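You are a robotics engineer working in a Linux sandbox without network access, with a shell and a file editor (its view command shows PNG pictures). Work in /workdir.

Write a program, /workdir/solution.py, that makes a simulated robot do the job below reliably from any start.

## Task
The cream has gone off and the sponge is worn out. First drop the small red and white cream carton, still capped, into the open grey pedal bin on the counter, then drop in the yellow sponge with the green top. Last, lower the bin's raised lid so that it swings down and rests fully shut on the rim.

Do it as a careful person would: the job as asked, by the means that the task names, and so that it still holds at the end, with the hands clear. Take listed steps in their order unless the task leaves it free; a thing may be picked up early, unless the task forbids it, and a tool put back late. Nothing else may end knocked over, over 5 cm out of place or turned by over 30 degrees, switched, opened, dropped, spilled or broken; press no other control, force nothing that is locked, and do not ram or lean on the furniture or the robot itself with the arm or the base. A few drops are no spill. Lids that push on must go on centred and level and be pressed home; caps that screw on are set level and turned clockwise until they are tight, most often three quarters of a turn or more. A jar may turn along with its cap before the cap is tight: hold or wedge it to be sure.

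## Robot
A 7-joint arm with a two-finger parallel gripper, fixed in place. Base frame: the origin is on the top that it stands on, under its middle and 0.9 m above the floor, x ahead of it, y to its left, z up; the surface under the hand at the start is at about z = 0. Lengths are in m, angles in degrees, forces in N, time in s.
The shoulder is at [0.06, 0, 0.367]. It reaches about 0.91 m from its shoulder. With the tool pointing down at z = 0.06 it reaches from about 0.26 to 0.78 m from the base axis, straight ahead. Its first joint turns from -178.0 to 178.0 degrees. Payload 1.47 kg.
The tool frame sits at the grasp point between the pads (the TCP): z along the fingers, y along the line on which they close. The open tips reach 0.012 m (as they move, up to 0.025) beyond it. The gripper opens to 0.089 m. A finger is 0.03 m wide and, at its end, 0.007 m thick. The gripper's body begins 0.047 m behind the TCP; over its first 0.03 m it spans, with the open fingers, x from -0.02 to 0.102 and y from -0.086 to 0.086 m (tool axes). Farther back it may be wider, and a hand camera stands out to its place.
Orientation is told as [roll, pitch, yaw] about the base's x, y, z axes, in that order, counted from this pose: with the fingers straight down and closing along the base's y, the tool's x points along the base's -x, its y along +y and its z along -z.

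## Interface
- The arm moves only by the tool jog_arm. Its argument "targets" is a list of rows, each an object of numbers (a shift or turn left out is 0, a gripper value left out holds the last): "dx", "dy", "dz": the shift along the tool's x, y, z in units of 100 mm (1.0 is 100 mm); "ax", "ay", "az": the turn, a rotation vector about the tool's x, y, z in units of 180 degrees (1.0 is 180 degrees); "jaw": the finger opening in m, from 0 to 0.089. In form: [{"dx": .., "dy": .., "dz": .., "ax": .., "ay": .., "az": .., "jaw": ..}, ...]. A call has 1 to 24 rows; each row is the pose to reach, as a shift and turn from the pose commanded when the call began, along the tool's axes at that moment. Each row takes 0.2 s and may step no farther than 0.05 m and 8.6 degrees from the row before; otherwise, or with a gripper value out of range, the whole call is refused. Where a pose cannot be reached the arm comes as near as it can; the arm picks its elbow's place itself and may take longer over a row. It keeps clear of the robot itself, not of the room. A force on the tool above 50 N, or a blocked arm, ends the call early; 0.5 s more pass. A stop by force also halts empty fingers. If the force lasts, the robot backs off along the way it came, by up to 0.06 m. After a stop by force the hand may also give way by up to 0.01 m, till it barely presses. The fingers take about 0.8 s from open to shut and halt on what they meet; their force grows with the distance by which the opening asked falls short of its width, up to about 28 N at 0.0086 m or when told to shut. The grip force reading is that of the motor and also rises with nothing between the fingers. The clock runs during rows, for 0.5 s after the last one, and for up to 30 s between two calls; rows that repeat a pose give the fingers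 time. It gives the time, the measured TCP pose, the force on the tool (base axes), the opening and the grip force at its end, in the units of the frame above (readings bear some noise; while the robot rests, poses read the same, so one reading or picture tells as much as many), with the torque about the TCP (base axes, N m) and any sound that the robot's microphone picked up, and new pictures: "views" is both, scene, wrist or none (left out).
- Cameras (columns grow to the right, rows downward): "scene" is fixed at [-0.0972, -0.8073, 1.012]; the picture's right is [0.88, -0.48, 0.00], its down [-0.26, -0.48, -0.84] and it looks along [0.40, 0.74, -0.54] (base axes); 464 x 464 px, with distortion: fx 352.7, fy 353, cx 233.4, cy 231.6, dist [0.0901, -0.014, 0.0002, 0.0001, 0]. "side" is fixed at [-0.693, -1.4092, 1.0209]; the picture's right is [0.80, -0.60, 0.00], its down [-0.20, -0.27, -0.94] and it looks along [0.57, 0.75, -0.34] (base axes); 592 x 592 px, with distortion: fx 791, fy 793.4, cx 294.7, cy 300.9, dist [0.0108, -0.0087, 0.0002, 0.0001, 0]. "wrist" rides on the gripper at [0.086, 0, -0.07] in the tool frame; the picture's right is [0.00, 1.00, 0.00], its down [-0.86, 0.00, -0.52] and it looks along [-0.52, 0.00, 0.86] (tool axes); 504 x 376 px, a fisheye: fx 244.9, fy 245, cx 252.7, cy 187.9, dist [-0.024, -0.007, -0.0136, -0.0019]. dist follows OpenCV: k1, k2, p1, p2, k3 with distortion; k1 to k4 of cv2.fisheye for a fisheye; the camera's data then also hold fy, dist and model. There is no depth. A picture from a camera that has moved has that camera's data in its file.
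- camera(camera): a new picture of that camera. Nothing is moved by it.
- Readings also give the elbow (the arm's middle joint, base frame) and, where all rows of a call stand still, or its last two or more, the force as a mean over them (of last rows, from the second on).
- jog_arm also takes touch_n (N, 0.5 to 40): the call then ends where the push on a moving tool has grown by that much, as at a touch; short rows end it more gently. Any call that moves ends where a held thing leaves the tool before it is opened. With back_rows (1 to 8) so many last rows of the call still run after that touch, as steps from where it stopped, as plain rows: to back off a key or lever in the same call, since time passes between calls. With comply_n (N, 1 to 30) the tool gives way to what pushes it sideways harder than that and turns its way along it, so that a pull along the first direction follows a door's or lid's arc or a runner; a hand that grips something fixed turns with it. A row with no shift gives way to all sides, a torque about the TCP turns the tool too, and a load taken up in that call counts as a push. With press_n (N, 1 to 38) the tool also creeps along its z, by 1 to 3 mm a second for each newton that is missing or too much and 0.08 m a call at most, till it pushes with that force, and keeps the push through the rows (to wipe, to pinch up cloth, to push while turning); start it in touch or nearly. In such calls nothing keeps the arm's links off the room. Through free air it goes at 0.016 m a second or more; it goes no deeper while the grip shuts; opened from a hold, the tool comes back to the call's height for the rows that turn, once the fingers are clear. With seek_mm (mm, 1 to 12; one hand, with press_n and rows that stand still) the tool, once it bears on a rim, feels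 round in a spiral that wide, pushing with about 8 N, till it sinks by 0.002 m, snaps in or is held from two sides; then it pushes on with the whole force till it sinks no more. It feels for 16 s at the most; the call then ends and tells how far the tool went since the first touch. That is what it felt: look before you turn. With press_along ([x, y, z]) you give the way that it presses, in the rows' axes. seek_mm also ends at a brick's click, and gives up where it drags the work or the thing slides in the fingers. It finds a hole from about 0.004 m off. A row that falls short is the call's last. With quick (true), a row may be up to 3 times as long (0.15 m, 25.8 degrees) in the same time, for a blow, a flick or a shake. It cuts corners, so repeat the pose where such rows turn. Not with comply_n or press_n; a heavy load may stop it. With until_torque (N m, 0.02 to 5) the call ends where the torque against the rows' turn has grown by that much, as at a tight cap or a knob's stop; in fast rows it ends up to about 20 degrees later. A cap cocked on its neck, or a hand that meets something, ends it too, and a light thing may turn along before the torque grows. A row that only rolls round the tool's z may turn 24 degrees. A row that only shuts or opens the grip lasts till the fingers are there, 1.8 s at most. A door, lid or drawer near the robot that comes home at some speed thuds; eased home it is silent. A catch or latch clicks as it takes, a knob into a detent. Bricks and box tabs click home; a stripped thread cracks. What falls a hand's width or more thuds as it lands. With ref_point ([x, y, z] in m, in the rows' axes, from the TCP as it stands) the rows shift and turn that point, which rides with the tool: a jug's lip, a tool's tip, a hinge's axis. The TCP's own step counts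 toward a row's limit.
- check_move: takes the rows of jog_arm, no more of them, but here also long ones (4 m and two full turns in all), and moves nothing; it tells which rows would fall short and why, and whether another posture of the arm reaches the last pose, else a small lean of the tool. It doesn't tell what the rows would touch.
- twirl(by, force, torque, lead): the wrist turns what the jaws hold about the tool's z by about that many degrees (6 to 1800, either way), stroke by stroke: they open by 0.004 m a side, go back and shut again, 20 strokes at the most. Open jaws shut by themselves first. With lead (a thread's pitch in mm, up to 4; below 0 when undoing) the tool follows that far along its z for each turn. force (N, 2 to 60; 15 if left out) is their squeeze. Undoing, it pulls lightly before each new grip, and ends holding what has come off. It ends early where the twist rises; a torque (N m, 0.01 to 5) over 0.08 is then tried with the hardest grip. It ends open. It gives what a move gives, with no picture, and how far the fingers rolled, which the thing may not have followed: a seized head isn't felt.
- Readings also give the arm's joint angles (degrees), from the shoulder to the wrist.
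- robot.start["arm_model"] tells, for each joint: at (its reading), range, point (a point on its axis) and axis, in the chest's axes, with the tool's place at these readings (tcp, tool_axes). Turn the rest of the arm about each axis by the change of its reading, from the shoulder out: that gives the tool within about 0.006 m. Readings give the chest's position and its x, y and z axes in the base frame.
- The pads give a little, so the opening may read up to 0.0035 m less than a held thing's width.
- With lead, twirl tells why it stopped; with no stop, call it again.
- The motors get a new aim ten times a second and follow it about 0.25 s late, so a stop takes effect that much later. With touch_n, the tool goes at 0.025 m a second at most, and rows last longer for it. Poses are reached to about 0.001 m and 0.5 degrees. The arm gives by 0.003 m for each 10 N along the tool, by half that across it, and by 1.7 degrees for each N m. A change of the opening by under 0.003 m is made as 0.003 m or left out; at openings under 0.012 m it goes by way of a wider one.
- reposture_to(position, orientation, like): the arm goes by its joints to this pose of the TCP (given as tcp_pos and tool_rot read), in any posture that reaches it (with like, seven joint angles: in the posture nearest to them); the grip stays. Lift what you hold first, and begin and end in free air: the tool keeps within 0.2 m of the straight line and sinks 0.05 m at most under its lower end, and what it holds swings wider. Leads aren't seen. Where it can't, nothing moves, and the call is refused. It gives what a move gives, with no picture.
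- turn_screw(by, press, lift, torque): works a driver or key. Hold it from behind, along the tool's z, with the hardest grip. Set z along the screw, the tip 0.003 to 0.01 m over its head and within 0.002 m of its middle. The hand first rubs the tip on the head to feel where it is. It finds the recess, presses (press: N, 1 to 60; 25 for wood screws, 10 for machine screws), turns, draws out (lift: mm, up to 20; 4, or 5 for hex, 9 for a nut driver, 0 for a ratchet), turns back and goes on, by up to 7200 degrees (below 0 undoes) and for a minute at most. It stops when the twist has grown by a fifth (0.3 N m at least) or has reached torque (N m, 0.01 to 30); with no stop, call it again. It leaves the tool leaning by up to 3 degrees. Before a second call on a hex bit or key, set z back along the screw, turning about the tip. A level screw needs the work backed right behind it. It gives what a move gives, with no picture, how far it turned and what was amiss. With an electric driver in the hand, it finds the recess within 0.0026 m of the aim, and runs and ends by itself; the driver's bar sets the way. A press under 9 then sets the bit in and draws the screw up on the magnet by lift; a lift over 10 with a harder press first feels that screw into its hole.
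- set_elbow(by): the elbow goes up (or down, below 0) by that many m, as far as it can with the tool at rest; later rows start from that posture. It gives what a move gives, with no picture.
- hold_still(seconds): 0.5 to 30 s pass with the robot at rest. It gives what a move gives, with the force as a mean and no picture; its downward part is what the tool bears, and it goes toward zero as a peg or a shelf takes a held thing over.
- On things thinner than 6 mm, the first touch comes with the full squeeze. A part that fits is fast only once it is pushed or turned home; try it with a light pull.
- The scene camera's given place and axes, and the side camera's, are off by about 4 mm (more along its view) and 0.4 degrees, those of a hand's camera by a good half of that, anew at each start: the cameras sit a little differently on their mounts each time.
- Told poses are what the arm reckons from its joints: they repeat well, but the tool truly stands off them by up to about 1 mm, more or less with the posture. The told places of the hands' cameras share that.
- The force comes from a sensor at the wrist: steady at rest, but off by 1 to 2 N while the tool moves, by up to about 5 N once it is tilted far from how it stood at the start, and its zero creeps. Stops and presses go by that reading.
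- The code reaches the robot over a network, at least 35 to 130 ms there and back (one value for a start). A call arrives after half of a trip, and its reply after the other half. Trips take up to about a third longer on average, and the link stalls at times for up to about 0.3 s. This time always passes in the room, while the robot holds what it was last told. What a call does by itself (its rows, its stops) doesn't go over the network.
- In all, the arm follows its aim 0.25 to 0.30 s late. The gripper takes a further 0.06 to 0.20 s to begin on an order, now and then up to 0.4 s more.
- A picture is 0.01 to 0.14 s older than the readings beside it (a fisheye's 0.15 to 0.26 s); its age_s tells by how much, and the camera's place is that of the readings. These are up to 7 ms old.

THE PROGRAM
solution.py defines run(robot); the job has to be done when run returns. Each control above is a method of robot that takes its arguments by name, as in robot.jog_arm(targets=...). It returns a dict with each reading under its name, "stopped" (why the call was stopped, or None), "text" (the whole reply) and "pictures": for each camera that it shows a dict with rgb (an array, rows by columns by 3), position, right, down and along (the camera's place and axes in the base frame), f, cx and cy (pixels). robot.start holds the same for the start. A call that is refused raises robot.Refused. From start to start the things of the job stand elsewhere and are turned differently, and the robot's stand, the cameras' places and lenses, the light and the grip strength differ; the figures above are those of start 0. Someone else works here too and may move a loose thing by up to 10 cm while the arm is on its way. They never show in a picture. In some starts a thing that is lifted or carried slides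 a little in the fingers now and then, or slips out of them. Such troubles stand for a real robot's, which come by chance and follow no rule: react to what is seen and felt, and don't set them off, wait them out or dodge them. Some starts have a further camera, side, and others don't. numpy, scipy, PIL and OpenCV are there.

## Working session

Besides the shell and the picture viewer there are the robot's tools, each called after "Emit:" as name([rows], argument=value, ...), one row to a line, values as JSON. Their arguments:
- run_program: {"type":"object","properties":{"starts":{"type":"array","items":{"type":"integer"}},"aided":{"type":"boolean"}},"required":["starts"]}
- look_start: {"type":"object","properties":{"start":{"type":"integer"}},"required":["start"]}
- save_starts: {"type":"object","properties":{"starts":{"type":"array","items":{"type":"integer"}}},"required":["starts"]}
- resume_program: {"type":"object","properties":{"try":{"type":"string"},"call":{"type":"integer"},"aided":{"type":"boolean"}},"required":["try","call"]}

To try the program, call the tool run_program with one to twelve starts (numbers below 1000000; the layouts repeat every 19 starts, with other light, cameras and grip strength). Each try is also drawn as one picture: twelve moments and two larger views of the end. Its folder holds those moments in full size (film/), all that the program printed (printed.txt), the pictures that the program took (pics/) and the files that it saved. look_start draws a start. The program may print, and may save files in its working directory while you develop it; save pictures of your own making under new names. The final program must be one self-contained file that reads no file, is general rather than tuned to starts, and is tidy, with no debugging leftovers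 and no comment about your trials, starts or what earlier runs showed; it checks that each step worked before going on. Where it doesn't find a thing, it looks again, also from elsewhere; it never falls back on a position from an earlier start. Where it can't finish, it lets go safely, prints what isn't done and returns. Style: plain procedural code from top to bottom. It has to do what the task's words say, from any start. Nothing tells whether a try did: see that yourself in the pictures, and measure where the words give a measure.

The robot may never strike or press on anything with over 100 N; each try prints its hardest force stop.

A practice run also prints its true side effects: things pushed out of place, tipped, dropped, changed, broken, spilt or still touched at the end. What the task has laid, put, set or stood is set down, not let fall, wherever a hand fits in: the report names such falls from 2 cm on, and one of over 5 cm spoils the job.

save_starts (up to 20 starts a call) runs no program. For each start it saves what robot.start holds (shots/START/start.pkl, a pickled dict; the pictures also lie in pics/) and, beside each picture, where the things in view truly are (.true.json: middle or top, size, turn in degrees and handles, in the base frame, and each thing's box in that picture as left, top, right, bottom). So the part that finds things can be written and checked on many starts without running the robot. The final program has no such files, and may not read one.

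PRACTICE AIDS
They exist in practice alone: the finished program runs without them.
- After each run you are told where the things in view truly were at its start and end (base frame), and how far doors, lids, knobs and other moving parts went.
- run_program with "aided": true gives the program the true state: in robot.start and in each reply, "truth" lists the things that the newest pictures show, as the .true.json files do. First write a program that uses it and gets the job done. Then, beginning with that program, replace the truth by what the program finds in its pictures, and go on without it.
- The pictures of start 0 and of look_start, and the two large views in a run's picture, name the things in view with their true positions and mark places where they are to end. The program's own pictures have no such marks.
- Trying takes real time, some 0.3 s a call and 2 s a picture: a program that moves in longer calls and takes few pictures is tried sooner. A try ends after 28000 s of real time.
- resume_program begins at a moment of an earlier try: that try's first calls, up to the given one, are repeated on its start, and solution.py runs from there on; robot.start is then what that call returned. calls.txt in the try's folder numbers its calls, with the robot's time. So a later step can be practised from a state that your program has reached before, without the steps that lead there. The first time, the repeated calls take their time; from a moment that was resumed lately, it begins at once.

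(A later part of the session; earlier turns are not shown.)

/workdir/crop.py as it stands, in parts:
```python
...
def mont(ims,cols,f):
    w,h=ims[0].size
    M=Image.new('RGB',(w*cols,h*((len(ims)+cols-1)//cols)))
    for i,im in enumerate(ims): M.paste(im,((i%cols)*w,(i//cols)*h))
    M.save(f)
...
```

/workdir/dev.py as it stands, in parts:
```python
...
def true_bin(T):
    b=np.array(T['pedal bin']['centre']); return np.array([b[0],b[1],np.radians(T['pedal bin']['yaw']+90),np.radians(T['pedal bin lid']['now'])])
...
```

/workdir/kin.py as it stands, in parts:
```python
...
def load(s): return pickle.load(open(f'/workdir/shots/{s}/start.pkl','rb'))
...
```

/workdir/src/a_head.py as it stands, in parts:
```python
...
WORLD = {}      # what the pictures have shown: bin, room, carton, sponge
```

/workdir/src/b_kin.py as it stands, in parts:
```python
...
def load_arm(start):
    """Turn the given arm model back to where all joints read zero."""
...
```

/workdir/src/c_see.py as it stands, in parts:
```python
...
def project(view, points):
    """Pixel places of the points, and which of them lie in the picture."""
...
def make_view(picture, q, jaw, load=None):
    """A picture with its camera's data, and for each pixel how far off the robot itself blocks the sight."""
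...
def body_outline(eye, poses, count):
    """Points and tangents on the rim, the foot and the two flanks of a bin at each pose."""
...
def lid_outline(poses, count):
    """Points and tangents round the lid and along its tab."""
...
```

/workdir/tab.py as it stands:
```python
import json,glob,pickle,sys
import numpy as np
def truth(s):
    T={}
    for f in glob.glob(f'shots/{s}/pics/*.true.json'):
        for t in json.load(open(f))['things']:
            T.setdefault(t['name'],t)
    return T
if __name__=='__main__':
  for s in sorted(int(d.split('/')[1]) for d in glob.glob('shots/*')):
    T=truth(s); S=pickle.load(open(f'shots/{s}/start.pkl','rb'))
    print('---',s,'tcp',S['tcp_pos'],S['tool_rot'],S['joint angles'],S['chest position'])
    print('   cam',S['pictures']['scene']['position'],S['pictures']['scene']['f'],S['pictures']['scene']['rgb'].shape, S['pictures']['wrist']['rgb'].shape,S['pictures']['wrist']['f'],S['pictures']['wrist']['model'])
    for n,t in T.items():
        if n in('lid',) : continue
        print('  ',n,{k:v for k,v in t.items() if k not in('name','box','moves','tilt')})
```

Emit:
run_program(starts=[9,2,16], aided=true)

```text
start 9: the program ran to its end; ended at 136 s after 68 calls; force stops 0; side effects: none; picture: runs/006_start9/film.png
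truly, at the start (base frame, m): heavy cream carton middle [0.223, 0.252, 0.067], turned -158.0 degrees; pedal bin middle [0.382, -0.013, 0.173], turned 43.0 degrees; sponge middle [0.216, -0.128, 0.016]; pedal bin lid middle [0.382, -0.013, 0.363], turned to -0.0 degrees (shut 0.0, open 94.0)
truly, at the end (base frame, m): heavy cream carton middle [0.223, 0.252, 0.067], turned -158.0 degrees; pedal bin middle [0.382, -0.013, 0.173], turned 43.0 degrees; sponge middle [0.216, -0.128, 0.016]; pedal bin lid middle [0.382, -0.013, 0.363], turned to -0.0 degrees (shut 0.0, open 94.0)
truly, parts that move: pedal bin lid turns from 0 (shut) to 94 (open) degrees: -0 at the start, -0 to -0 on the way, -0 at the end; pedal turns from 0 (shut) to 6 (open) degrees: -0 at the start, -0 to -0 on the way, -0 at the end
/0 dev 15 cl 0.074 
41 rep t92/158 [ 0.269 -0.158  0.639] F [0 0 1] gap 0.0888/0 dev 0 cl 0.058 
42 cam wrist pic 16 -0.0
   # bin [ 0.372 -0.013  2.317  0.   ] [0.71 0.71] err [-10.   0.] -0.3
43 jog t94/162 [ 0.269 -0.157  0.639] F [0 0 1] gap 0.0888/0 rows 3 drift 0 cl 0.059 
44 rep t97/168 [ 0.416 -0.126  0.483] F [0 0 0] gap 0.0888/0 dev 1 cl 0.027 
45 rep t98/169 [ 0.466 -0.114  0.414] F [0 0 0] gap 0.0888/0 dev 1 cl 0.014 
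46 cam wrist pic 17 -0.0
   # bin [ 0.379 -0.024  0.888  0.   ] 0.53 err [ -3. -11.] -82.1
47 rep t102/174 [ 0.282 -0.084  0.674] F [0 0 0] gap 0.0888/0 dev 2 cl 0.118 
48 cam wrist pic 18 -0.0
   # bin [ 0.37  -0.012  2.332  0.   ] [0.78 0.78] err [-12.   1.] 0.6
49 jog t103/177 [ 0.282 -0.083  0.673] F [0 0 0] gap 0.0888/0 rows 3 drift 0 cl 0.108 
50 rep t107/183 [ 0.465 -0.112  0.413] F [0 0 0] gap 0.0888/0 dev 1 cl 0.017 
51 cam wrist pic 19 -0.0
   # bin [ 0.383 -0.023  0.85   0.   ] 0.52 err [  1. -10.] -84.3
52 rep t110/187 [ 0.285 -0.111  0.662] F [0 0 0] gap 0.0888/0 dev 2 cl 0.105 
53 cam wrist pic 20 -0.0
   # bin [ 0.37  -0.012  2.338  0.   ] [0.78 0.78] err [-12.   1.] 0.9
54 jog t112/191 [ 0.285 -0.111  0.662] F [0 0 0] gap 0.0888/0 rows 3 drift 0 cl 0.105 
55 rep t116/197 [ 0.465 -0.11   0.414] F [0 0 0] gap 0.0888/0 dev 0 cl 0.019 
56 cam wrist pic 21 -0.0
   # bin [ 0.383 -0.024  0.832  0.   ] 0.53 err [  1. -11.] -85.3
57 rep t119/202 [ 0.299 -0.054  0.68 ] F [0 0 0] gap 0.0888/0 dev 1 cl 0.085 
58 cam wrist pic 22 -0.0
   # bin [ 0.372 -0.011  2.34   0.   ] [0.74 0.74] err [-10.   2.] 1.1
59 jog t121/205 [ 0.3   -0.054  0.68 ] F [0 0 0] gap 0.0888/0 rows 3 drift 0 cl 0.085 
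60 rep t124/210 [ 0.468 -0.11   0.413] F [0 0 0] gap 0.0888/0 dev 0 cl 0.016 
61 cam wrist pic 23 -0.0
   # bin [ 0.381 -0.025  0.858  0.   ] 0.51 err [ -1. -12.] -83.8
62 rep t127/214 [ 0.277 -0.082  0.669] F [0 0 0] gap 0.0888/0 dev 1 cl 0.111 
63 cam wrist pic 24 -0.0
   # bin [ 0.37  -0.01   2.327  0.   ] [0.8 0.8] err [-12.   3.] 0.3
64 jog t128/217 [ 0.277 -0.082  0.669] F [0 0 0] gap 0.0888/0 rows 3 drift 0 cl 0.108 
65 rep t133/222 [ 0.464 -0.11   0.414] F [0 0 0] gap 0.0888/0 dev 0 cl 0.018 
66 cam wrist pic 25 -0.0
   # bin [ 0.384 -0.024  0.838  0.   ] 0.51 err [  2. -11.] -85.0
67 rep t135/227 [ 0.278 -0.08   0.669] F [0 0 0] gap 0.0888/0 dev 2 cl 0.110 
68 cam wrist pic 26 -0.0
   # bin [ 0.371 -0.012  2.337  0.   ] [0.82 0.82] err [-11.   1.] 0.9
Not done: drop the carton into the bin, drop the sponge into the bin, shut the lid

start 2: the program ran to its end; ended at 247 s after 124 calls; force stops 0; side effects: none; picture: runs/006_start2/film.png
truly, at the start (base frame, m): heavy cream carton middle [0.248, 0.314, 0.067], turned -162.0 degrees; pedal bin middle [0.478, 0.219, 0.173], turned 89.0 degrees; sponge middle [0.362, -0.033, 0.016]; pedal bin lid middle [0.33, 0.222, 0.474], turned to 94.0 degrees (shut 0.0, open 94.0)
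truly, at the end (base frame, m): heavy cream carton middle [0.481, 0.277, 0.089], turned -175.0 degrees; pedal bin middle [0.478, 0.219, 0.173], turned 89.0 degrees; sponge middle [0.482, 0.177, 0.04]; pedal bin lid middle [0.479, 0.219, 0.363], turned to -0.0 degrees (shut 0.0, open 94.0)
truly, parts that move: pedal bin lid turns from 0 (shut) to 94 (open) degrees: 94 at the start, -0 to 94 on the way, -0 at the end; dial turns from 0 (shut) to 355 (open) degrees: 0 at the start, 0 to 0 on the way, 0 at the end; pedal turns from 0 (shut) to 6 (open) degrees: -0 at the start, -0 to -0 on the way, -0 at the end; dish cupboard drawer slides from 0 (shut) to 465 (open) mm: -0 at the start, -0 to -0 on the way, -0 at the end
 gap 0.0251/0 rows 3 drift 0 cl 0.039 
92 cam scene pic 30 94.0
93 rep t189/368 [0.473 0.063 0.658] F [0 0 0] gap 0.0251/0 dev 13 cl 0.126 
94 rep t191/371 [0.509 0.026 0.628] F [0 1 0] gap 0.0251/0 dev 39 cl 0.080 
95 rep t193/373 [0.515 0.036 0.637] F [-1  0  0] gap 0.0251/0 dev 3 cl 0.082 
96 cam wrist pic 31 94.0
   # bin [0.485 0.216 3.08  1.641] [0.78 0.9 ] err [ 7. -3.] -2.5
97 jog t196/378 [0.515 0.036 0.637] F [-1  0  0] gap 0.0000/22 rows 3 drift 0 cl 0.082 
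98 rep t201/387 [0.261 0.221 0.668] F [-1  0  0] gap 0.0000/21 dev 5 cl 0.054 
99 cam wrist pic 32 94.0
100 cam scene pic 33 94.0
   # bin [0.484 0.219 3.149 1.641] [0.55 0.47] err [ 6. -0.] 1.4
101 jog t205/395 [0.285 0.226 0.604] F [-1  0  0] gap 0.0000/22 rows 4 drift 2 cl 0.019 
102 jog t211/405 [0.468 0.217 0.589] F [-1  0  0] gap 0.0000/21 rows 24 drift 5 cl 0.077  heard: thud
103 jog t215/410 [0.286 0.228 0.604] F [-1  0  0] gap 0.0000/22 rows 10 drift 0 cl 0.019 
104 jog t216/412 [0.26  0.222 0.668] F [0 0 0] gap 0.0000/21 rows 3 drift 0 cl 0.053 
105 cam scene pic 34 -0.0
106 rep t218/417 [0.44  0.127 0.686] F [0 0 0] gap 0.0000/21 dev 6 cl 0.111 
107 cam wrist pic 35 -0.0
   # bin [0.478 0.218 6.261 1.326] [0.44 0.44] err [ 0. -1.] 179.7
108 jog t220/423 [0.44  0.128 0.687] F [0 0 0] gap 0.0000/21 rows 3 drift 0 cl 0.101 
109 rep t227/434 [0.586 0.134 0.66 ] F [-1  0  0] gap 0.0000/22 dev 31 cl 0.049 
110 rep t228/436 [0.588 0.128 0.648] F [-1  0  0] gap 0.0000/21 dev 0 cl 0.032 
111 cam wrist pic 36 -0.0
112 cam scene pic 37 -0.0
   # bin [0.486 0.227 3.08  0.   ] [0.52 0.18] err [8. 8.] -2.5
113 cam scene pic 38 -0.0
114 rep t231/446 [0.516 0.078 0.665] F [-1  1  0] gap 0.0000/21 dev 1 cl 0.096 
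115 cam wrist pic 39 -0.0
   # bin [0.485 0.22  0.068 1.484] [0.44 0.57] err [7. 1.] -175.1
116 jog t233/452 [0.516 0.078 0.665] F [-1  0  0] gap 0.0000/21 rows 3 drift 0 cl 0.095 
117 rep t239/463 [0.621 0.149 0.652] F [-1  0  0] gap 0.0000/22 dev 51 cl 0.023 
118 rep t241/466 [0.603 0.09  0.669] F [-1  0  0] gap 0.0000/21 dev 3 cl 0.056 
119 rep t242/468 [0.615 0.177 0.663] F [-1  0  0] gap 0.0000/22 dev 2 cl 0.021 
120 cam wrist pic 40 -0.0
121 cam scene pic 41 -0.0
   # bin [0.473 0.216 0.125 0.   ] [0.58 0.11] err [-5. -3.] -171.9
122 cam scene pic 42 -0.0
123 rep t247/479 [0.4   0.276 0.672] F [-1  0  0] gap 0.0000/21 dev 5 cl 0.102 
124 cam wrist pic 43 -0.0
   # bin [0.484 0.224 3.097 0.   ] [0.75 0.86] err [6. 5.] -1.6
The carton and the sponge are in the bin and its lid is shut.

start 16: the program ran to its end; ended at 212 s after 115 calls; force stops 0; side effects: none; picture: runs/006_start16/film.png
truly, at the start (base frame, m): heavy cream carton middle [0.173, -0.344, 0.067], turned -176.0 degrees; pedal bin middle [0.194, -0.641, 0.173], turned -175.0 degrees; sponge middle [-0.014, -0.534, 0.016]; pedal bin lid middle [0.207, -0.788, 0.474], turned to 94.0 degrees (shut 0.0, open 94.0); lid middle [0.6, -0.296, 0.357], turned -82.0 degrees
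truly, at the end (base frame, m): heavy cream carton middle [0.201, -0.679, 0.091], turned -83.0 degrees; pedal bin middle [0.201, -0.654, 0.173], turned -166.0 degrees; sponge middle [0.184, -0.575, 0.072]; pedal bin lid middle [0.237, -0.798, 0.474], turned to 94.0 degrees (shut 0.0, open 94.0)
truly, parts that move: pedal bin lid turns from 0 (shut) to 94 (open) degrees: 94 at the start, 94 to 94 on the way, 94 at the end; pedal turns from 0 (shut) to 6 (open) degrees: -0 at the start, -0 to -0 on the way, -0 at the end; dish cupboard drawer slides from 0 (shut) to 465 (open) mm: -0 at the start, -0 to -0 on the way, -0 at the end; dial turns from 0 (shut) to 355 (open) degrees: 0 at the start, 0 to 0 on the way, 0 at the end
 tool changed by as much as was asked; the commanded pose now lies on the row's line, as far along as the tool got stopped in row 4: the force on the tool changed by as much as was asked; the commanded pose now lies on the row's line, as far along as the tool got
94 jog t181/385 [ 0.028 -0.776  0.453] F [0 1 0] gap 0.0000/22 rows 2 drift 0 cl 0.029 
95 cam scene pic 34 94.0
96 rep t183/390 [-0.055 -0.617  0.559] F [0 0 1] gap 0.0000/22 dev 3 cl 0.108 
97 cam wrist pic 35 94.0
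   # bin [ 0.195 -0.649  4.913  1.641] [0.7  0.79] err [-0. -1.] 1.5
98 jog t186/394 [-0.055 -0.617  0.558] F [0 0 0] gap 0.0000/23 rows 3 drift 0 cl 0.108 
99 rep t190/402 [ 0.09  -0.764  0.567] F [0 1 0] gap 0.0000/23 dev 3 cl 0.024 
100 cam wrist pic 36 94.0
101 cam scene pic 37 94.0
   # bin [ 0.197 -0.648  4.935  1.641] [0.65 0.49] err [2. 0.] 2.8
102 jog t193/410 [ 0.108 -0.782  0.556] F [0 1 0] gap 0.0000/23 rows 4 drift 0 cl -0.003 stopped in row 3: the force on the tool changed by as much as was asked; the commanded pose now lies on the row's line, as far along as the tool got stopped in row 3: the force on the tool changed by as much as was asked; the commanded pose now lies on the row's line, as far along as the tool got
103 jog t194/411 [ 0.089 -0.763  0.567] F [0 1 0] gap 0.0000/23 rows 1 drift 0 cl 0.025 
104 cam scene pic 38 94.0
105 rep t197/416 [-0.021 -0.606  0.607] F [0 0 0] gap 0.0000/22 dev 3 cl 0.107 
106 cam wrist pic 39 94.0
   # bin [ 0.195 -0.65   4.917  1.641] [0.7  0.77] err [-0. -1.] 1.7
107 jog t199/421 [-0.02  -0.606  0.607] F [0 1 0] gap 0.0000/22 rows 3 drift 0 cl 0.107 
108 rep t204/430 [ 0.05  -0.782  0.469] F [0 1 0] gap 0.0000/22 dev 2 cl 0.022 
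109 cam wrist pic 40 94.0
110 cam scene pic 41 94.0
   # bin [ 0.187 -0.653  4.955  1.641] [0.62 0.55] err [-8. -4.] 3.9
111 jog t208/443 [ 0.088 -0.807  0.472] F [0 1 0] gap 0.0000/23 rows 4 drift 0 cl -0.015 stopped in row 4: the force on the tool changed by as much as was asked; the commanded pose now lies on the row's line, as far along as the tool got stopped in row 4: the force on the tool changed by as much as was asked; the commanded pose now lies on the row's line, as far along as the tool got
112 jog t209/444 [ 0.05 -0.78  0.47] F [0 1 0] gap 0.0000/22 rows 2 drift 0 cl 0.021 
113 cam scene pic 42 94.0
114 rep t212/451 [-0.058 -0.609  0.569] F [0 1 0] gap 0.0000/23 dev 4 cl 0.108 
115 cam wrist pic 43 94.0
   # bin [ 0.197 -0.656  4.979  1.641] [0.78 0.85] err [-4. -2.] 1.3
Not done: shut the lid
```

```bash
cd /workdir; cut -c1-170 runs/006_start2/printed.txt | head -128
```

```text
   # bin [0.481 0.217 3.111 1.641] 0.63 err [ 3. -2.] -0.8
   # room [ 0.696 -0.139  1.574]  
   # carton ['3.79 0.76 [0.246 0.313 0.059] yaw 21 up [0. 0. 1.]', '3.79 0.76 [0.247 0.313 0.059] yaw 110 up [0. 0. 1.]'] 0.2 err [-2. -1. -8.]
   # sponge ['4.28 0.97 [ 0.36  -0.033  0.016] yaw 143 up [0. 0. 1.]', '4.28 0.97 [ 0.361 -0.033  0.016] yaw 141 up [0. 0. 1.]'] 0.2 err [-2.  0.  0.]
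1 rep t10/21 [0.449 0.147 0.614] F [0 0 0] gap 0.0888/0 dev 22 cl -0.004 
2 rep t12/24 [ 0.46  -0.033  0.587] F [0 0 0] gap 0.0888/0 dev 4 cl 0.058 
3 cam wrist pic 3 94.0
   # bin [0.481 0.215 3.1   1.641] [0.67 0.72] err [ 3. -4.] -1.4
   # room [ 0.697 -0.139  1.574]  
   # carton ['4.80 0.75 [0.247 0.313 0.059] yaw 22 up [0. 0. 1.]', '4.14 0.65 [0.248 0.313 0.059] yaw 80 up [0. 0. 1.]'] 0.2 err [-1. -1. -8.]
   # sponge ['5.88 0.96 [ 0.362 -0.035  0.016] yaw 141 up [0. 0. 1.]', '5.75 0.94 [ 0.362 -0.033  0.016] yaw 135 up [0. 0. 1.]'] 0.2 err [-0. -2.  0.]
4 rep t24/48 [0.493 0.156 0.579] F [0 0 0] gap 0.0888/0 dev 0 cl 0.074 
5 rep t26/51 [0.422 0.398 0.55 ] F [0 0 0] gap 0.0888/0 dev 5 cl 0.051 
6 rep t28/53 [0.252 0.426 0.476] F [0 1 0] gap 0.0888/0 dev 2 cl 0.024 
7 rep t30/55 [0.231 0.348 0.271] F [0 0 0] gap 0.0888/0 dev 3 cl 0.020 
8 rep t31/57 [0.245 0.308 0.194] F [0 0 0] gap 0.0888/0 dev 4 cl 0.016 
9 cam wrist pic 4 94.0
   # carton ['4.37 0.83 [0.253 0.315 0.059] yaw 108 up [0. 0. 1.]', '3.98 0.76 [0.255 0.314 0.059] yaw 28 up [0. 0. 1.]'] 0.5 err [ 5.  1. -8.]
10 jog t33/61 [0.251 0.312 0.164] F [0 0 0] gap 0.0888/0 rows 2 drift 0 cl 0.014 
11 jog t36/64 [0.253 0.316 0.094] F [0 0 0] gap 0.0888/0 rows 4 drift 0 cl 0.011 
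12 cam wrist pic 5 94.0
   # carton ['2.97 0.62 [0.246 0.268 0.029] yaw -31 up [0. 1. 0.]', '1.51 0.24 [0.241 0.283 0.059] yaw -5 up [0. 0. 1.]'] 0.25 err [ -2. -46. -38.]
13 jog t39/69 [0.25  0.31  0.194] F [0 0 0] gap 0.0888/0 rows 6 drift 7 cl 0.012 
14 rep t42/74 [0.203 0.27  0.162] F [0 0 0] gap 0.0888/0 dev 1 cl 0.039 
15 rep t43/77 [0.246 0.269 0.134] F [-1  0  0] gap 0.0888/0 dev 5 cl 0.023 
16 cam wrist pic 6 94.0
   # carton ['5.09 0.59 [0.249 0.314 0.059] yaw 18 up [0. 0. 1.]', '5.08 0.59 [0.25  0.314 0.059] yaw 107 up [0. 0. 1.]'] 0.5 err [ 1. -0. -8.]
17 rep t47/85 [0.245 0.311 0.194] F [0 0 0] gap 0.0888/0 dev 3 cl 0.012 
18 cam wrist pic 7 94.0
   # carton ['3.90 0.74 [0.253 0.315 0.059] yaw 18 up [0. 0. 1.]', '3.27 0.63 [0.252 0.312 0.059] yaw 92 up [0. 0. 1.]'] 0.5 err [ 5.  1. -8.]
19 jog t48/89 [0.249 0.313 0.164] F [0 0 0] gap 0.0888/0 rows 2 drift 0 cl 0.013 
20 jog t52/93 [0.254 0.315 0.094] F [0 0 0] gap 0.0888/0 rows 4 drift 1 cl 0.021 
21 cam wrist pic 8 94.0
   # carton ['2.95 0.62 [0.242 0.27  0.029] yaw -33 up [0. 1. 0.]', '2.77 0.66 [0.232 0.249 0.029] yaw -19 up [0. 1. 0.]'] 0.25 err [ -6. -44. -38.]
22 jog t54/98 [0.248 0.312 0.194] F [0 0 0] gap 0.0888/0 rows 6 drift 1 cl 0.010 
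23 rep t58/103 [0.236 0.266 0.134] F [0 0 0] gap 0.0888/0 dev 4 cl 0.042 
24 cam wrist pic 9 94.0
   # carton ['6.15 0.70 [0.251 0.315 0.059] yaw 19 up [0. 0. 1.]', '4.88 0.56 [0.251 0.315 0.059] yaw -0 up [0. 0. 1.]'] 0.5 err [ 3.  1. -8.]
25 rep t62/111 [0.232 0.273 0.178] F [0 0 0] gap 0.0888/0 dev 1 cl 0.036 
26 rep t64/114 [0.238 0.312 0.194] F [0 0 0] gap 0.0888/0 dev 3 cl 0.026 
27 cam wrist pic 10 94.0
   # carton ['3.53 0.67 [0.25  0.314 0.059] yaw 17 up [0. 0. 1.]', '3.50 0.66 [0.25  0.314 0.059] yaw 20 up [0. 0. 1.]'] 0.5 err [ 2. -0. -8.]
28 jog t66/119 [0.241 0.311 0.163] F [0 0 0] gap 0.0888/0 rows 2 drift 0 cl 0.025 
29 jog t69/123 [0.251 0.314 0.095] F [0 0 0] gap 0.0888/0 rows 4 drift 0 cl 0.011 
30 cam wrist pic 11 94.0
   # carton ['0.06 0.02 [0.167 0.319 0.029] yaw -92 up [0. 1. 0.]', '-0.62 -0.13 [0.201 0.291 0.029] yaw -30 up [0. 1. 0.]'] 0.25 err [-81.   5. -38.]
31 jog t72/128 [0.236 0.31  0.193] F [0 0 0] gap 0.0888/0 rows 5 drift 9 cl 0.027 
32 rep t74/133 [0.242 0.311 0.194] F [0 0 0] gap 0.0888/0 dev 2 cl 0.018 
33 cam wrist pic 12 94.0
   # carton ['3.22 0.61 [0.251 0.313 0.059] yaw 17 up [0. 0. 1.]', '0.84 0.24 [0.216 0.303 0.029] yaw 21 up [0. 1. 0.]'] 0.5 err [ 3. -1. -8.]
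34 jog t76/137 [0.245 0.31  0.164] F [0 0 0] gap 0.0888/0 rows 2 drift 0 cl 0.019 
35 jog t80/141 [0.252 0.313 0.093] F [0 0 0] gap 0.0888/0 rows 4 drift 0 cl 0.019 
36 cam wrist pic 13 94.0
   # carton ['0.21 0.05 [0.161 0.317 0.029] yaw -129 up [0. 1. 0.]', '-0.39 -0.09 [0.184 0.286 0.029] yaw -15 up [0. 1. 0.]'] 0.25 err [-87.   3. -38.]
37 jog t82/146 [0.243 0.31  0.194] F [0 0 0] gap 0.0888/0 rows 6 drift 3 cl 0.018 
38 rep t86/151 [0.217 0.302 0.187] F [0 0 0] gap 0.0888/0 dev 2 cl 0.056 
39 cam wrist pic 14 94.0
   # carton ['5.13 0.97 [0.252 0.315 0.059] yaw 18 up [0. 0. 1.]', '4.79 0.90 [0.252 0.314 0.059] yaw 99 up [0. 0. 1.]'] 0.5 err [ 4.  1. -8.]
40 jog t87/155 [0.228 0.307 0.159] F [0 0 0] gap 0.0888/0 rows 2 drift 0 cl 0.041 
41 jog t91/158 [0.252 0.314 0.095] F [0 0 0] gap 0.0888/0 rows 4 drift 2 cl 0.021 
42 cam wrist pic 15 94.0
   # carton ['1.75 0.35 [0.224 0.292 0.029] yaw 16 up [0. 1. 0.]', '1.65 0.34 [0.22  0.318 0.029] yaw 41 up [0. 1. 0.]'] 0.25 err [-24. -22. -38.]
43 jog t93/163 [0.217 0.304 0.187] F [0 0 0] gap 0.0888/0 rows 5 drift 1 cl 0.056 
44 rep t96/168 [0.228 0.298 0.143] F [ 2  2 15] gap 0.0881/0 dev 3 cl 0.032 
45 cam wrist pic 16 94.0
   # carton ['3.83 0.59 [0.25  0.309 0.059] yaw 12 up [0. 0. 1.]', '3.80 0.56 [0.247 0.3   0.059] yaw 17 up [0. 0. 1.]'] 0.5 err [  2.   3. -11.]
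46 rep t100/177 [0.244 0.297 0.193] F [-1  0  0] gap 0.0888/0 dev 2 cl 0.030 
47 cam wrist pic 17 94.0
   # carton ['4.18 0.82 [0.248 0.316 0.059] yaw 18 up [0. 0. 1.]', '3.29 0.65 [0.251 0.321 0.059] yaw 70 up [0. 0. 1.]'] 0.5 err [-0.  2. -8.]
48 jog t102/181 [0.245 0.307 0.163] F [0 0 0] gap 0.0888/0 rows 2 drift 0 cl 0.033 
49 jog t105/185 [0.247 0.315 0.095] F [0 0 0] gap 0.0888/0 rows 4 drift 1 cl 0.033 
50 cam wrist pic 18 94.0
   # carton ['4.69 0.93 [0.247 0.346 0.029] yaw -173 up [0. 1. 0.]', '4.37 0.92 [0.232 0.382 0.029] yaw 100 up [0. 1. 0.]'] 0.25 err [ -1.  32. -38.]
51 jog t108/189 [0.244 0.304 0.193] F [0 0 0] gap 0.0888/0 rows 5 drift 5 cl 0.029 
52 rep t112/195 [0.246 0.343 0.134] F [0 0 0] gap 0.0888/0 dev 1 cl 0.030 
53 cam wrist pic 19 94.0
   # carton ['6.37 0.76 [0.246 0.313 0.059] yaw 17 up [0. 0. 1.]', '6.10 0.76 [0.247 0.32  0.059] yaw 96 up [0. 0. 1.]'] 0.5 err [-2. -1. -8.]
54 rep t115/202 [0.213 0.363 0.181] F [0 0 0] gap 0.0888/0 dev 0 cl 0.033 
55 rep t117/204 [0.234 0.353 0.186] F [0 0 0] gap 0.0888/0 dev 0 cl 0.040 
56 cam wrist pic 20 94.0
   # carton ['5.11 0.96 [0.249 0.312 0.059] yaw 17 up [0. 0. 1.]', '4.27 0.80 [0.25  0.312 0.059] yaw 84 up [0. 0. 1.]'] 0.5 err [ 1. -2. -8.]
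57 jog t119/208 [0.241 0.339 0.158] F [0 0 0] gap 0.0888/0 rows 2 drift 0 cl 0.041 
58 jog t122/211 [0.249 0.312 0.094] F [0 0 0] gap 0.0888/0 rows 4 drift 1 cl 0.039 
59 cam wrist pic 21 94.0
   # carton ['4.81 0.52 [0.245 0.314 0.059] yaw 18 up [0. 0. 1.]', '4.76 0.93 [0.242 0.337 0.029] yaw 96 up [0. 1. 0.]'] 0.25 err [-3. -0. -8.]
60 jog t124/216 [0.249 0.312 0.095] F [0 0 0] gap 0.0545/27 rows 3 drift 0 cl 0.039 
61 jog t126/219 [0.248 0.312 0.164] F [ 0  0 -2] gap 0.0545/28 rows 5 drift 1 cl 0.025 
62 rep t129/228 [0.236 0.379 0.358] F [ 0  0 -2] gap 0.0545/28 dev 7 cl 0.040 
63 rep t131/232 [0.248 0.357 0.621] F [ 0  0 -2] gap 0.0545/28 dev 7 cl 0.053 
64 rep t133/236 [0.365 0.214 0.746] F [-1  0 -2] gap 0.0545/28 dev 32 cl 0.090 
65 rep t135/239 [0.488 0.197 0.48 ] F [ 0  0 -1] gap 0.0545/27 dev 5 cl 0.068 
66 cam wrist pic 22 94.0
67 cam scene pic 23 94.0
   # bin [0.48  0.216 3.13  1.641] [0.58 0.5 ] err [ 2. -3.] 0.4
68 jog t143/259 [0.488 0.195 0.334] F [ 0  0 -2] gap 0.0545/27 rows 8 drift 1 cl 0.022 
69 jog t145/262 [0.488 0.195 0.334] F [0 0 0] gap 0.0888/0 rows 3 drift 0 cl 0.022  heard: thud
70 jog t147/264 [0.488 0.198 0.481] F [0 0 0] gap 0.0888/0 rows 5 drift 2 cl 0.051 
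71 cam wrist pic 24 94.0
72 jog t149/268 [0.488 0.198 0.481] F [0 0 0] gap 0.0000/18 rows 3 drift 0 cl 0.073 
73 jog t151/269 [0.488 0.198 0.481] F [0 0 0] gap 0.0888/0 rows 3 drift 0 cl 0.051 
74 rep t155/275 [ 0.537 -0.011  0.364] F [0 0 0] gap 0.0888/0 dev 1 cl 0.062 
75 rep t158/277 [ 0.365 -0.037  0.129] F [0 0 0] gap 0.0888/0 dev 3 cl 0.062 
76 cam wrist pic 25 94.0
   # sponge ['5.09 0.99 [ 0.364 -0.035  0.016] yaw 141 up [0. 0. 1.]', '5.08 0.99 [ 0.365 -0.034  0.016] yaw 142 up [0. 0. 1.]'] 0.5 err [ 2. -2.  0.]
77 jog t160/282 [ 0.365 -0.036  0.098] F [-1  0  0] gap 0.0888/0 rows 2 drift 0 cl 0.063 
78 jog t163/285 [ 0.364 -0.035  0.028] F [0 0 0] gap 0.0888/0 rows 4 drift 6 cl 0.060 
79 cam wrist pic 26 94.0
   # sponge ['7.36 0.86 [ 0.367 -0.037  0.016] yaw 142 up [0. 0. 1.]', '7.36 0.86 [ 0.367 -0.037  0.016] yaw 141 up [0. 0. 1.]'] 0.25 err [ 5. -4.  0.]
80 jog t167/296 [ 0.365 -0.034  0.031] F [ 0  0 10] gap 0.0300/17 rows 3 drift 0 cl 0.063 
81 jog t168/301 [ 0.363 -0.035  0.096] F [0 0 0] gap 0.0290/14 rows 5 drift 3 cl 0.081 
82 rep t172/317 [0.585 0.012 0.36 ] F [0 0 0] gap 0.0290/16 dev 3 cl 0.042 
83 rep t174/321 [0.589 0.089 0.432] F [0 0 0] gap 0.0290/15 dev 4 cl 0.036 
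84 rep t176/331 [0.48  0.214 0.411] F [0 0 0] gap 0.0290/14 dev 2 cl 0.040 
85 cam wrist pic 27 94.0
86 cam scene pic 28 94.0
   # bin [0.481 0.217 3.125 1.641] [0.63 0.45] err [ 3. -2.] 0.0
87 jog t181/354 [0.48  0.215 0.319] F [0 0 0] gap 0.0290/15 rows 5 drift 0 cl 0.026 
88 jog t183/358 [0.48  0.215 0.319] F [0 0 0] gap 0.0888/0 rows 3 drift 0 cl 0.026  heard: thud
89 jog t184/360 [0.479 0.215 0.411] F [0 0 0] gap 0.0888/0 rows 4 drift 0 cl 0.039 
90 cam wrist pic 29 94.0
91 jog t187/364 [0.479 0.215 0.411] F [-1  0  0] gap 0.0251/0 rows 3 drift 0 cl 0.039 
92 cam scene pic 30 94.0
93 rep t189/368 [0.473 0.063 0.658] F [0 0 0] gap 0.0251/0 dev 13 cl 0.126 
94 rep t191/371 [0.509 0.026 0.628] F [0 1 0] gap 0.0251/0 dev 39 cl 0.080 
95 rep t193/373 [0.515 0.036 0.637] F [-1  0  0] gap 0.0251/0 dev 3 cl 0.082 
96 cam wrist pic 31 94.0
   # bin [0.485 0.216 3.08  1.641] [0.78 0.9 ] err [ 7. -3.] -2.5
97 jog t196/378 [0.515 0.036 0.637] F [-1  0  0] gap 0.0000/22 rows 3 drift 0 cl 0.082 
```

```bash
cd /workdir; cut -c1-130 runs/006_start16/printed.txt | head -120; cut -c1-130 runs/006_start9/printed.txt | head -24
```

```text
   # bin [ 0.19  -0.649  4.805  1.641] 0.75 err [-4. -8.] 0.3
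   # room [-0.144 -0.849 -0.012]  
   # carton ['4.30 0.89 [ 0.169 -0.353  0.059] yaw -0 up [0. 0. 1.]', '4.30 0.89 [ 0.169 -0.353  0.059] yaw 89 up [0. 0. 1.]'] 0.2
   # sponge ['3.27 0.95 [-0.019 -0.539  0.016] yaw 93 up [0. 0. 1.]', '3.27 0.95 [-0.018 -0.537  0.016] yaw 94 up [0. 0. 1.]'] 0.2
1 rep t10/19 [ 0.216 -0.444  0.627] F [ 0  1 -1] gap 0.0888/0 dev 3 cl 0.049 
2 cam wrist pic 3 94.0
   # bin [ 0.192 -0.643  4.804  1.641] [0.79 0.89] err [-2. -2.] 0.2
   # room [-0.14  -0.855  0.   ]  
   # carton ['5.23 0.82 [ 0.17  -0.351  0.059] yaw 0 up [0. 0. 1.]', '4.89 0.76 [ 0.169 -0.35   0.059] yaw 23 up [0. 0. 1.]'] 0.2 
   # sponge ['4.69 0.96 [-0.019 -0.538  0.016] yaw 93 up [0. 0. 1.]', '4.68 0.96 [-0.019 -0.539  0.016] yaw 94 up [0. 0. 1.]'] 0.2
3 rep t19/41 [ 0.171 -0.351  0.194] F [0 0 0] gap 0.0888/0 dev 3 cl 0.045 
4 cam wrist pic 4 94.0
   # carton ['4.56 0.88 [ 0.177 -0.348  0.059] yaw 84 up [0. 0. 1.]', '4.03 0.77 [ 0.178 -0.348  0.059] yaw 53 up [0. 0. 1.]'] 0.5
5 jog t21/45 [ 0.178 -0.348  0.164] F [0 0 0] gap 0.0888/0 rows 2 drift 0 cl 0.044 
6 jog t25/49 [ 0.177 -0.348  0.094] F [0 0 0] gap 0.0888/0 rows 4 drift 0 cl 0.045 
7 cam wrist pic 5 94.0
   # carton ['5.25 0.68 [ 0.187 -0.347  0.059] yaw 85 up [0. 0. 1.]', '4.34 0.86 [ 0.212 -0.362  0.029] yaw 30 up [0. 1. 0.]'] 0.2
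8 jog t28/55 [ 0.178 -0.349  0.096] F [1 0 4] gap 0.0548/27 rows 3 drift 0 cl 0.045 
9 jog t30/59 [ 0.176 -0.347  0.163] F [ 0  0 -2] gap 0.0548/28 rows 5 drift 3 cl 0.043 
10 rep t33/68 [ 0.235 -0.389  0.327] F [ 0  0 -2] gap 0.0545/27 dev 4 cl 0.036 
11 rep t35/73 [ 0.387 -0.507  0.501] F [ 0  0 -2] gap 0.0545/27 dev 0 cl 0.052 
12 rep t37/78 [ 0.191 -0.631  0.485] F [ 0  0 -2] gap 0.0545/27 dev 2 cl 0.055 
13 cam wrist pic 6 94.0
14 cam scene pic 7 94.0
   # bin [ 0.194 -0.641  0.013  0.   ] [0.66 0.43] err [ 0. -0.] 85.8
15 rep t39/87 [ 0.374 -0.585  0.662] F [ 0  1 -2] gap 0.0545/26 dev 3 cl 0.043 
16 rep t42/93 [ 0.314 -0.379  0.324] F [ 0  0 -2] gap 0.0545/27 dev 2 cl 0.040 
17 rep t43/96 [ 0.177 -0.347  0.162] F [ 0  0 -2] gap 0.0545/27 dev 4 cl 0.042 
18 jog t46/104 [ 0.177 -0.348  0.102] F [ 0  0 -1] gap 0.0545/27 rows 4 drift 0 cl 0.042 stopped in row 4: the force on the tool c
19 jog t49/108 [ 0.176 -0.347  0.103] F [0 0 0] gap 0.0888/0 rows 3 drift 0 cl 0.042 
20 jog t50/110 [ 0.177 -0.347  0.163] F [0 0 0] gap 0.0888/0 rows 4 drift 3 cl 0.041 
21 jog t52/111 [ 0.177 -0.347  0.162] F [0 0 0] gap 0.0888/0 rows 3 drift 0 cl 0.041 
22 rep t56/120 [ 0.097 -0.452  0.289] F [0 0 0] gap 0.0888/0 dev 0 cl 0.036 
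23 rep t58/122 [-0.012 -0.497  0.573] F [0 0 0] gap 0.0888/0 dev 1 cl 0.048 
24 cam wrist pic 8 94.0
   # bin [ 0.189 -0.641  4.802  1.641] [0.78 0.78] err [-5. -0.] 0.1
25 cam wrist pic 9 94.0
26 cam scene pic 10 94.0
27 cam side pic 11 94.0
   # carton ['3.86 0.76 [ 0.167 -0.35   0.059] yaw -2 up [0. 0. 1.]', '3.86 0.77 [ 0.167 -0.35   0.059] yaw 85 up [0. 0. 1.]'] 0.5
28 rep t65/140 [ 0.268 -0.344  0.336] F [ 0 -1  0] gap 0.0888/0 dev 1 cl 0.040 
29 rep t67/142 [ 0.166 -0.35   0.193] F [0 0 0] gap 0.0888/0 dev 1 cl 0.042 
30 cam wrist pic 12 94.0
   # carton ['4.98 0.96 [ 0.172 -0.349  0.059] yaw 84 up [0. 0. 1.]', '4.96 0.96 [ 0.174 -0.349  0.059] yaw -6 up [0. 0. 1.]'] 0.5
31 jog t68/146 [ 0.172 -0.35   0.164] F [0 0 0] gap 0.0888/0 rows 2 drift 0 cl 0.041 
32 jog t72/150 [ 0.173 -0.35   0.094] F [0 0 0] gap 0.0888/0 rows 4 drift 1 cl 0.042 
33 cam wrist pic 13 94.0
   # carton ['4.74 0.61 [ 0.18  -0.349  0.059] yaw 39 up [0. 0. 1.]', '4.71 0.61 [ 0.181 -0.35   0.059] yaw 40 up [0. 0. 1.]'] 0.2
34 jog t75/156 [ 0.173 -0.35   0.094] F [0 0 0] gap 0.0545/28 rows 3 drift 0 cl 0.042 
35 jog t76/160 [ 0.171 -0.349  0.164] F [ 0  0 -2] gap 0.0545/27 rows 5 drift 5 cl 0.041 
36 rep t80/169 [ 0.183 -0.41   0.352] F [ 0  0 -2] gap 0.0545/28 dev 10 cl 0.040 
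37 rep t82/173 [ 0.284 -0.446  0.517] F [ 0  0 -2] gap 0.0545/28 dev 18 cl 0.039 
38 rep t84/178 [ 0.191 -0.636  0.485] F [ 0  0 -2] gap 0.0545/28 dev 1 cl 0.049 
39 cam wrist pic 14 94.0
40 cam scene pic 15 94.0
   # bin [ 0.195 -0.638  4.797  1.641] [0.58 0.4 ] err [1. 3.] -0.1
41 jog t91/196 [ 0.191 -0.635  0.332] F [ 0  0 -2] gap 0.0545/27 rows 8 drift 0 cl 0.034 
42 jog t93/200 [ 0.191 -0.635  0.331] F [0 1 0] gap 0.0888/0 rows 3 drift 0 cl 0.034  heard: thud
43 jog t95/202 [ 0.191 -0.635  0.485] F [0 1 0] gap 0.0888/0 rows 6 drift 0 cl 0.049 
44 cam wrist pic 16 94.0
45 jog t97/205 [ 0.191 -0.635  0.486] F [0 0 0] gap 0.0000/19 rows 3 drift 0 cl 0.049 
46 jog t99/208 [ 0.191 -0.635  0.486] F [0 0 0] gap 0.0888/0 rows 3 drift 0 cl 0.049 
47 rep t102/212 [-0.189 -0.605  0.456] F [0 1 0] gap 0.0888/0 dev 0 cl 0.048 
48 rep t104/213 [-0.019 -0.537  0.129] F [0 0 0] gap 0.0888/0 dev 0 cl 0.027 
49 cam wrist pic 17 94.0
   # sponge ['5.06 1.00 [-0.012 -0.53   0.016] yaw 93 up [0. 0. 1.]', '5.06 1.00 [-0.011 -0.529  0.016] yaw 94 up [0. 0. 1.]'] 0.5
50 jog t107/218 [-0.012 -0.53   0.098] F [0 0 0] gap 0.0888/0 rows 2 drift 0 cl 0.025 
51 jog t111/223 [-0.011 -0.528  0.027] F [0 0 0] gap 0.0888/0 rows 4 drift 0 cl 0.025 
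52 cam wrist pic 18 94.0
   # sponge ['8.08 0.95 [-0.013 -0.529  0.016] yaw 90 up [0. 0. 1.]', '6.33 0.73 [-0.021 -0.537  0.016] yaw 2 up [0. 0. 1.]'] 0.25
53 jog t115/234 [-0.011 -0.531  0.031] F [0 1 5] gap 0.0290/17 rows 3 drift 0 cl 0.035 
54 jog t117/239 [-0.012 -0.528  0.095] F [0 0 0] gap 0.0287/15 rows 5 drift 0 cl 0.037 
55 rep t120/248 [-0.036 -0.589  0.28 ] F [0 0 0] gap 0.0287/16 dev 0 cl 0.037 
56 rep t122/254 [ 0.025 -0.664  0.467] F [0 1 0] gap 0.0287/16 dev 1 cl 0.050 
57 rep t124/261 [ 0.186 -0.639  0.414] F [0 0 0] gap 0.0287/16 dev 1 cl 0.048 
58 cam wrist pic 19 94.0
59 cam scene pic 20 94.0
   # bin [ 0.193 -0.642  4.767  1.641] [0.7  0.51] err [-1. -1.] -1.9
60 jog t129/282 [ 0.186 -0.64   0.322] F [0 0 0] gap 0.0287/16 rows 5 drift 0 cl 0.042 
61 jog t132/288 [ 0.187 -0.64   0.322] F [0 0 0] gap 0.0888/0 rows 3 drift 0 cl 0.030  heard: thud
62 jog t134/291 [ 0.186 -0.639  0.414] F [ 0  0 -1] gap 0.0888/0 rows 4 drift 0 cl 0.049 
63 cam wrist pic 21 94.0
64 jog t136/294 [ 0.185 -0.639  0.414] F [0 0 0] gap 0.0248/0 rows 3 drift 0 cl 0.048 
65 cam scene pic 22 94.0
66 rep t138/299 [ 0.174 -0.527  0.679] F [0 0 0] gap 0.0248/0 dev 0 cl 0.058 
67 cam wrist pic 23 94.0
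   # bin [ 0.196 -0.634  4.789  1.641] [0.68 0.83] err [2. 7.] -0.6
68 jog t141/304 [ 0.175 -0.527  0.679] F [0 0 0] gap 0.0000/22 rows 3 drift 0 cl 0.058 
69 reposture_to REFUSED it found no way there; nothing moved [-88.  22. -12.  59.  55.  68. -39.]
70 rep t146/313 [ 0.072 -0.689  0.626] F [0 1 0] gap 0.0000/23 dev 1 cl 0.066 
71 rep t147/315 [ 0.069 -0.768  0.551] F [0 1 0] gap 0.0000/23 dev 2 cl 0.002 
72 cam wrist pic 24 94.0
73 cam scene pic 25 94.0
   # bin [ 0.194 -0.641  4.848  1.641] [0.66 0.57] err [-0.  0.] 2.8
74 jog t150/322 [ 0.077 -0.779  0.546] F [0 1 0] gap 0.0000/22 rows 4 drift 0 cl -0.006 stopped in row 2: the force on the tool ch
75 jog t151/324 [ 0.068 -0.768  0.551] F [0 1 0] gap 0.0000/22 rows 1 drift 0 cl 0.002 
76 cam scene pic 26 94.0
77 rep t153/330 [ 0.025 -0.595  0.633] F [0 0 0] gap 0.0000/23 dev 3 cl 0.075 
78 cam wrist pic 27 94.0
   # bin [ 0.195 -0.639  4.826  1.641] [0.7  0.81] err [2. 3.] 0.5
79 jog t156/336 [ 0.025 -0.595  0.634] F [0 0 0] gap 0.0000/23 rows 3 drift 0 cl 0.076 
80 rep t160/344 [ 0.048 -0.763  0.537] F [0 1 0] gap 0.0000/23 dev 0 cl 0.021 
81 cam wrist pic 28 94.0
82 cam scene pic 29 94.0
   # bin [ 0.19  -0.641  4.858  1.641] [0.6  0.49] err [-3.  1.] 2.3
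83 jog t164/353 [ 0.069 -0.783  0.53 ] F [0 1 0] gap 0.0000/23 rows 4 drift 0 cl -0.004 stopped in row 3: the force on the tool ch
84 jog t165/354 [ 0.048 -0.763  0.537] F [0 1 0] gap 0.0000/23 rows 1 drift 0 cl 0.022 
85 cam scene pic 30 94.0
86 rep t167/359 [-0.017 -0.588  0.61 ] F [0 0 0] gap 0.0000/23 dev 4 cl 0.087 
87 cam wrist pic 31 94.0
   # bin [ 0.193 -0.642  4.852  1.641] [0.75 0.84] err [1. 2.] 1.0
88 jog t170/365 [-0.017 -0.588  0.61 ] F [0 0 0] gap 0.0000/22 rows 3 drift 0 cl 0.087 
89 rep t174/372 [ 0.025 -0.706  0.438] F [0 0 0] gap 0.0000/23 dev 1 cl 0.061 
90 rep t175/375 [ 0.028 -0.778  0.452] F [0 0 0] gap 0.0000/23 dev 1 cl 0.029 
91 cam wrist pic 32 94.0
92 cam scene pic 33 94.0
   # bin [ 0.223 -0.639  4.857  1.641] [0.56 0.53] err [31.  5.] 1.3
93 jog t180/383 [ 0.071 -0.805  0.462] F [0 0 0] gap 0.0000/22 rows 4 drift 0 cl -0.006 stopped in row 4: the force on the tool ch
94 jog t181/385 [ 0.028 -0.776  0.453] F [0 1 0] gap 0.0000/22 rows 2 drift 0 cl 0.029 
95 cam scene pic 34 94.0
   # bin [ 0.377 -0.02   2.339  0.   ] 0.63 err [-5. -7.] 1.0
   # room [ 0.253 -0.461  0.784]  
   # carton ['2.10 0.72 [0.222 0.247 0.059] yaw 20 up [0. 0. 1.]', '1.91 0.64 [0.221 0.246 0.059] yaw 37 up [0. 0. 1.]'] 0.2 err [
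   # sponge ['2.45 0.95 [ 0.212 -0.135  0.016] yaw 139 up [0. 0. 1.]', '2.43 0.94 [ 0.212 -0.134  0.016] yaw 134 up [0. 0. 1.]'] 0
1 rep t13/27 [ 0.36  -0.01   0.656] F [0 0 1] gap 0.0888/0 dev 3 cl -0.009 
2 rep t14/28 [0.378 0.018 0.666] F [0 0 0] gap 0.0888/0 dev 2 cl 0.002 
3 rep t16/30 [ 0.342 -0.118  0.682] F [0 0 0] gap 0.0888/0 dev 0 cl 0.036 
4 cam wrist pic 2 -0.0
   # bin [ 0.387 -0.018  2.331  0.   ] [0.49 0.68] err [ 5. -5.] 0.6
   # room [ 0.252 -0.455  0.771]  
   # carton ['1.97 0.48 [0.223 0.247 0.059] yaw 18 up [0. 0. 1.]', '1.81 0.44 [0.224 0.247 0.059] yaw 6 up [0. 0. 1.]'] 0.2 err [-
   # sponge ['3.57 0.90 [ 0.215 -0.133  0.016] yaw 140 up [0. 0. 1.]', '3.33 0.84 [ 0.216 -0.131  0.016] yaw 125 up [0. 0. 1.]'] 0
5 jog t22/45 [ 0.342 -0.118  0.682] F [0 0 0] gap 0.0888/0 rows 3 drift 0 cl 0.039 
6 rep t28/53 [ 0.395 -0.09   0.636] F [0 0 0] gap 0.0888/0 dev 2 cl 0.080 
7 rep t31/56 [ 0.478 -0.115  0.414] F [0 0 0] gap 0.0888/0 dev 0 cl 0.013 
8 cam wrist pic 3 -0.0
   # bin [ 0.383 -0.024  0.891  0.   ] 0.66 err [  1. -11.] -82.0
9 rep t34/61 [ 0.288 -0.02   0.676] F [0 0 0] gap 0.0888/0 dev 1 cl 0.101 
10 cam wrist pic 4 -0.0
   # bin [ 0.37  -0.012  2.324  0.   ] [0.77 0.77] err [-12.   1.] 0.2
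11 jog t36/65 [ 0.288 -0.02   0.676] F [0 0 0] gap 0.0888/0 rows 3 drift 0 cl 0.101 
12 rep t40/71 [ 0.464 -0.112  0.414] F [0 0 0] gap 0.0888/0 dev 1 cl 0.017 
13 cam wrist pic 5 -0.0
   # bin [ 0.382 -0.024  0.85   0.   ] 0.5 err [ -0. -11.] -84.3
```

```bash
cd /workdir; cat >> dev.py <<'E'

from PIL import Image, ImageDraw
from crop import mont
_RUNS={}
def run_views(run):
    if run not in _RUNS: _RUNS[run]=pickle.load(open(f'/workdir/runs/{run}/views.pkl','rb'))
    am,V=_RUNS[run]; load_arm({'arm_model':am,'chest position':[0,0,0.367]}); return V
def rv(run,i):
    p,q,jaw,ld,T,W=run_views(run)[i]; v=make_view(p,q,jaw,ld); v['weight']=3 if v['fisheye'] else 1
    WORLD.clear(); WORLD.update(W); v['T']=T; v['q']=q; return v
def show(v,label='',g=0.6,pts=None,size=(504,376)):
    im=Image.fromarray((255*(v['rgb']/255.)**g).astype('uint8')); d=ImageDraw.Draw(im)
    if pts is not None:
        px,ok=project(v,pts)
        for u in px[ok]: d.ellipse([u[0]-.8,u[1]-.8,u[0]+.8,u[1]+.8],fill=(0,255,255))
    im=im.resize(size); ImageDraw.Draw(im).text((4,4),str(label),fill=(255,255,0)); return im
def bin_pts(v,pose):
    return np.vstack([body_outline(v['position'],pose[None],24)[0][0],lid_outline(pose[None],24)[0][0]])
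E
cat > t3.py <<'E'
from dev import *
ims=[]
for run,ids in (('006_start2',(4,5,11,13,24,29,35,39)),('006_start16',(6,16,21,24)),('006_start9',(2,3,4,5))):
    for i in ids:
        v=rv(run,i); ims.append(show(v,f'{run} {i}',0.5,bin_pts(v,true_bin(v['T'])) if (run[-1]=='9' or i in(35,39,6)) else None))
mont(ims,4,'pics/c.png')
E
timeout 100 python3 t3.py
```

```text
(no output)
```

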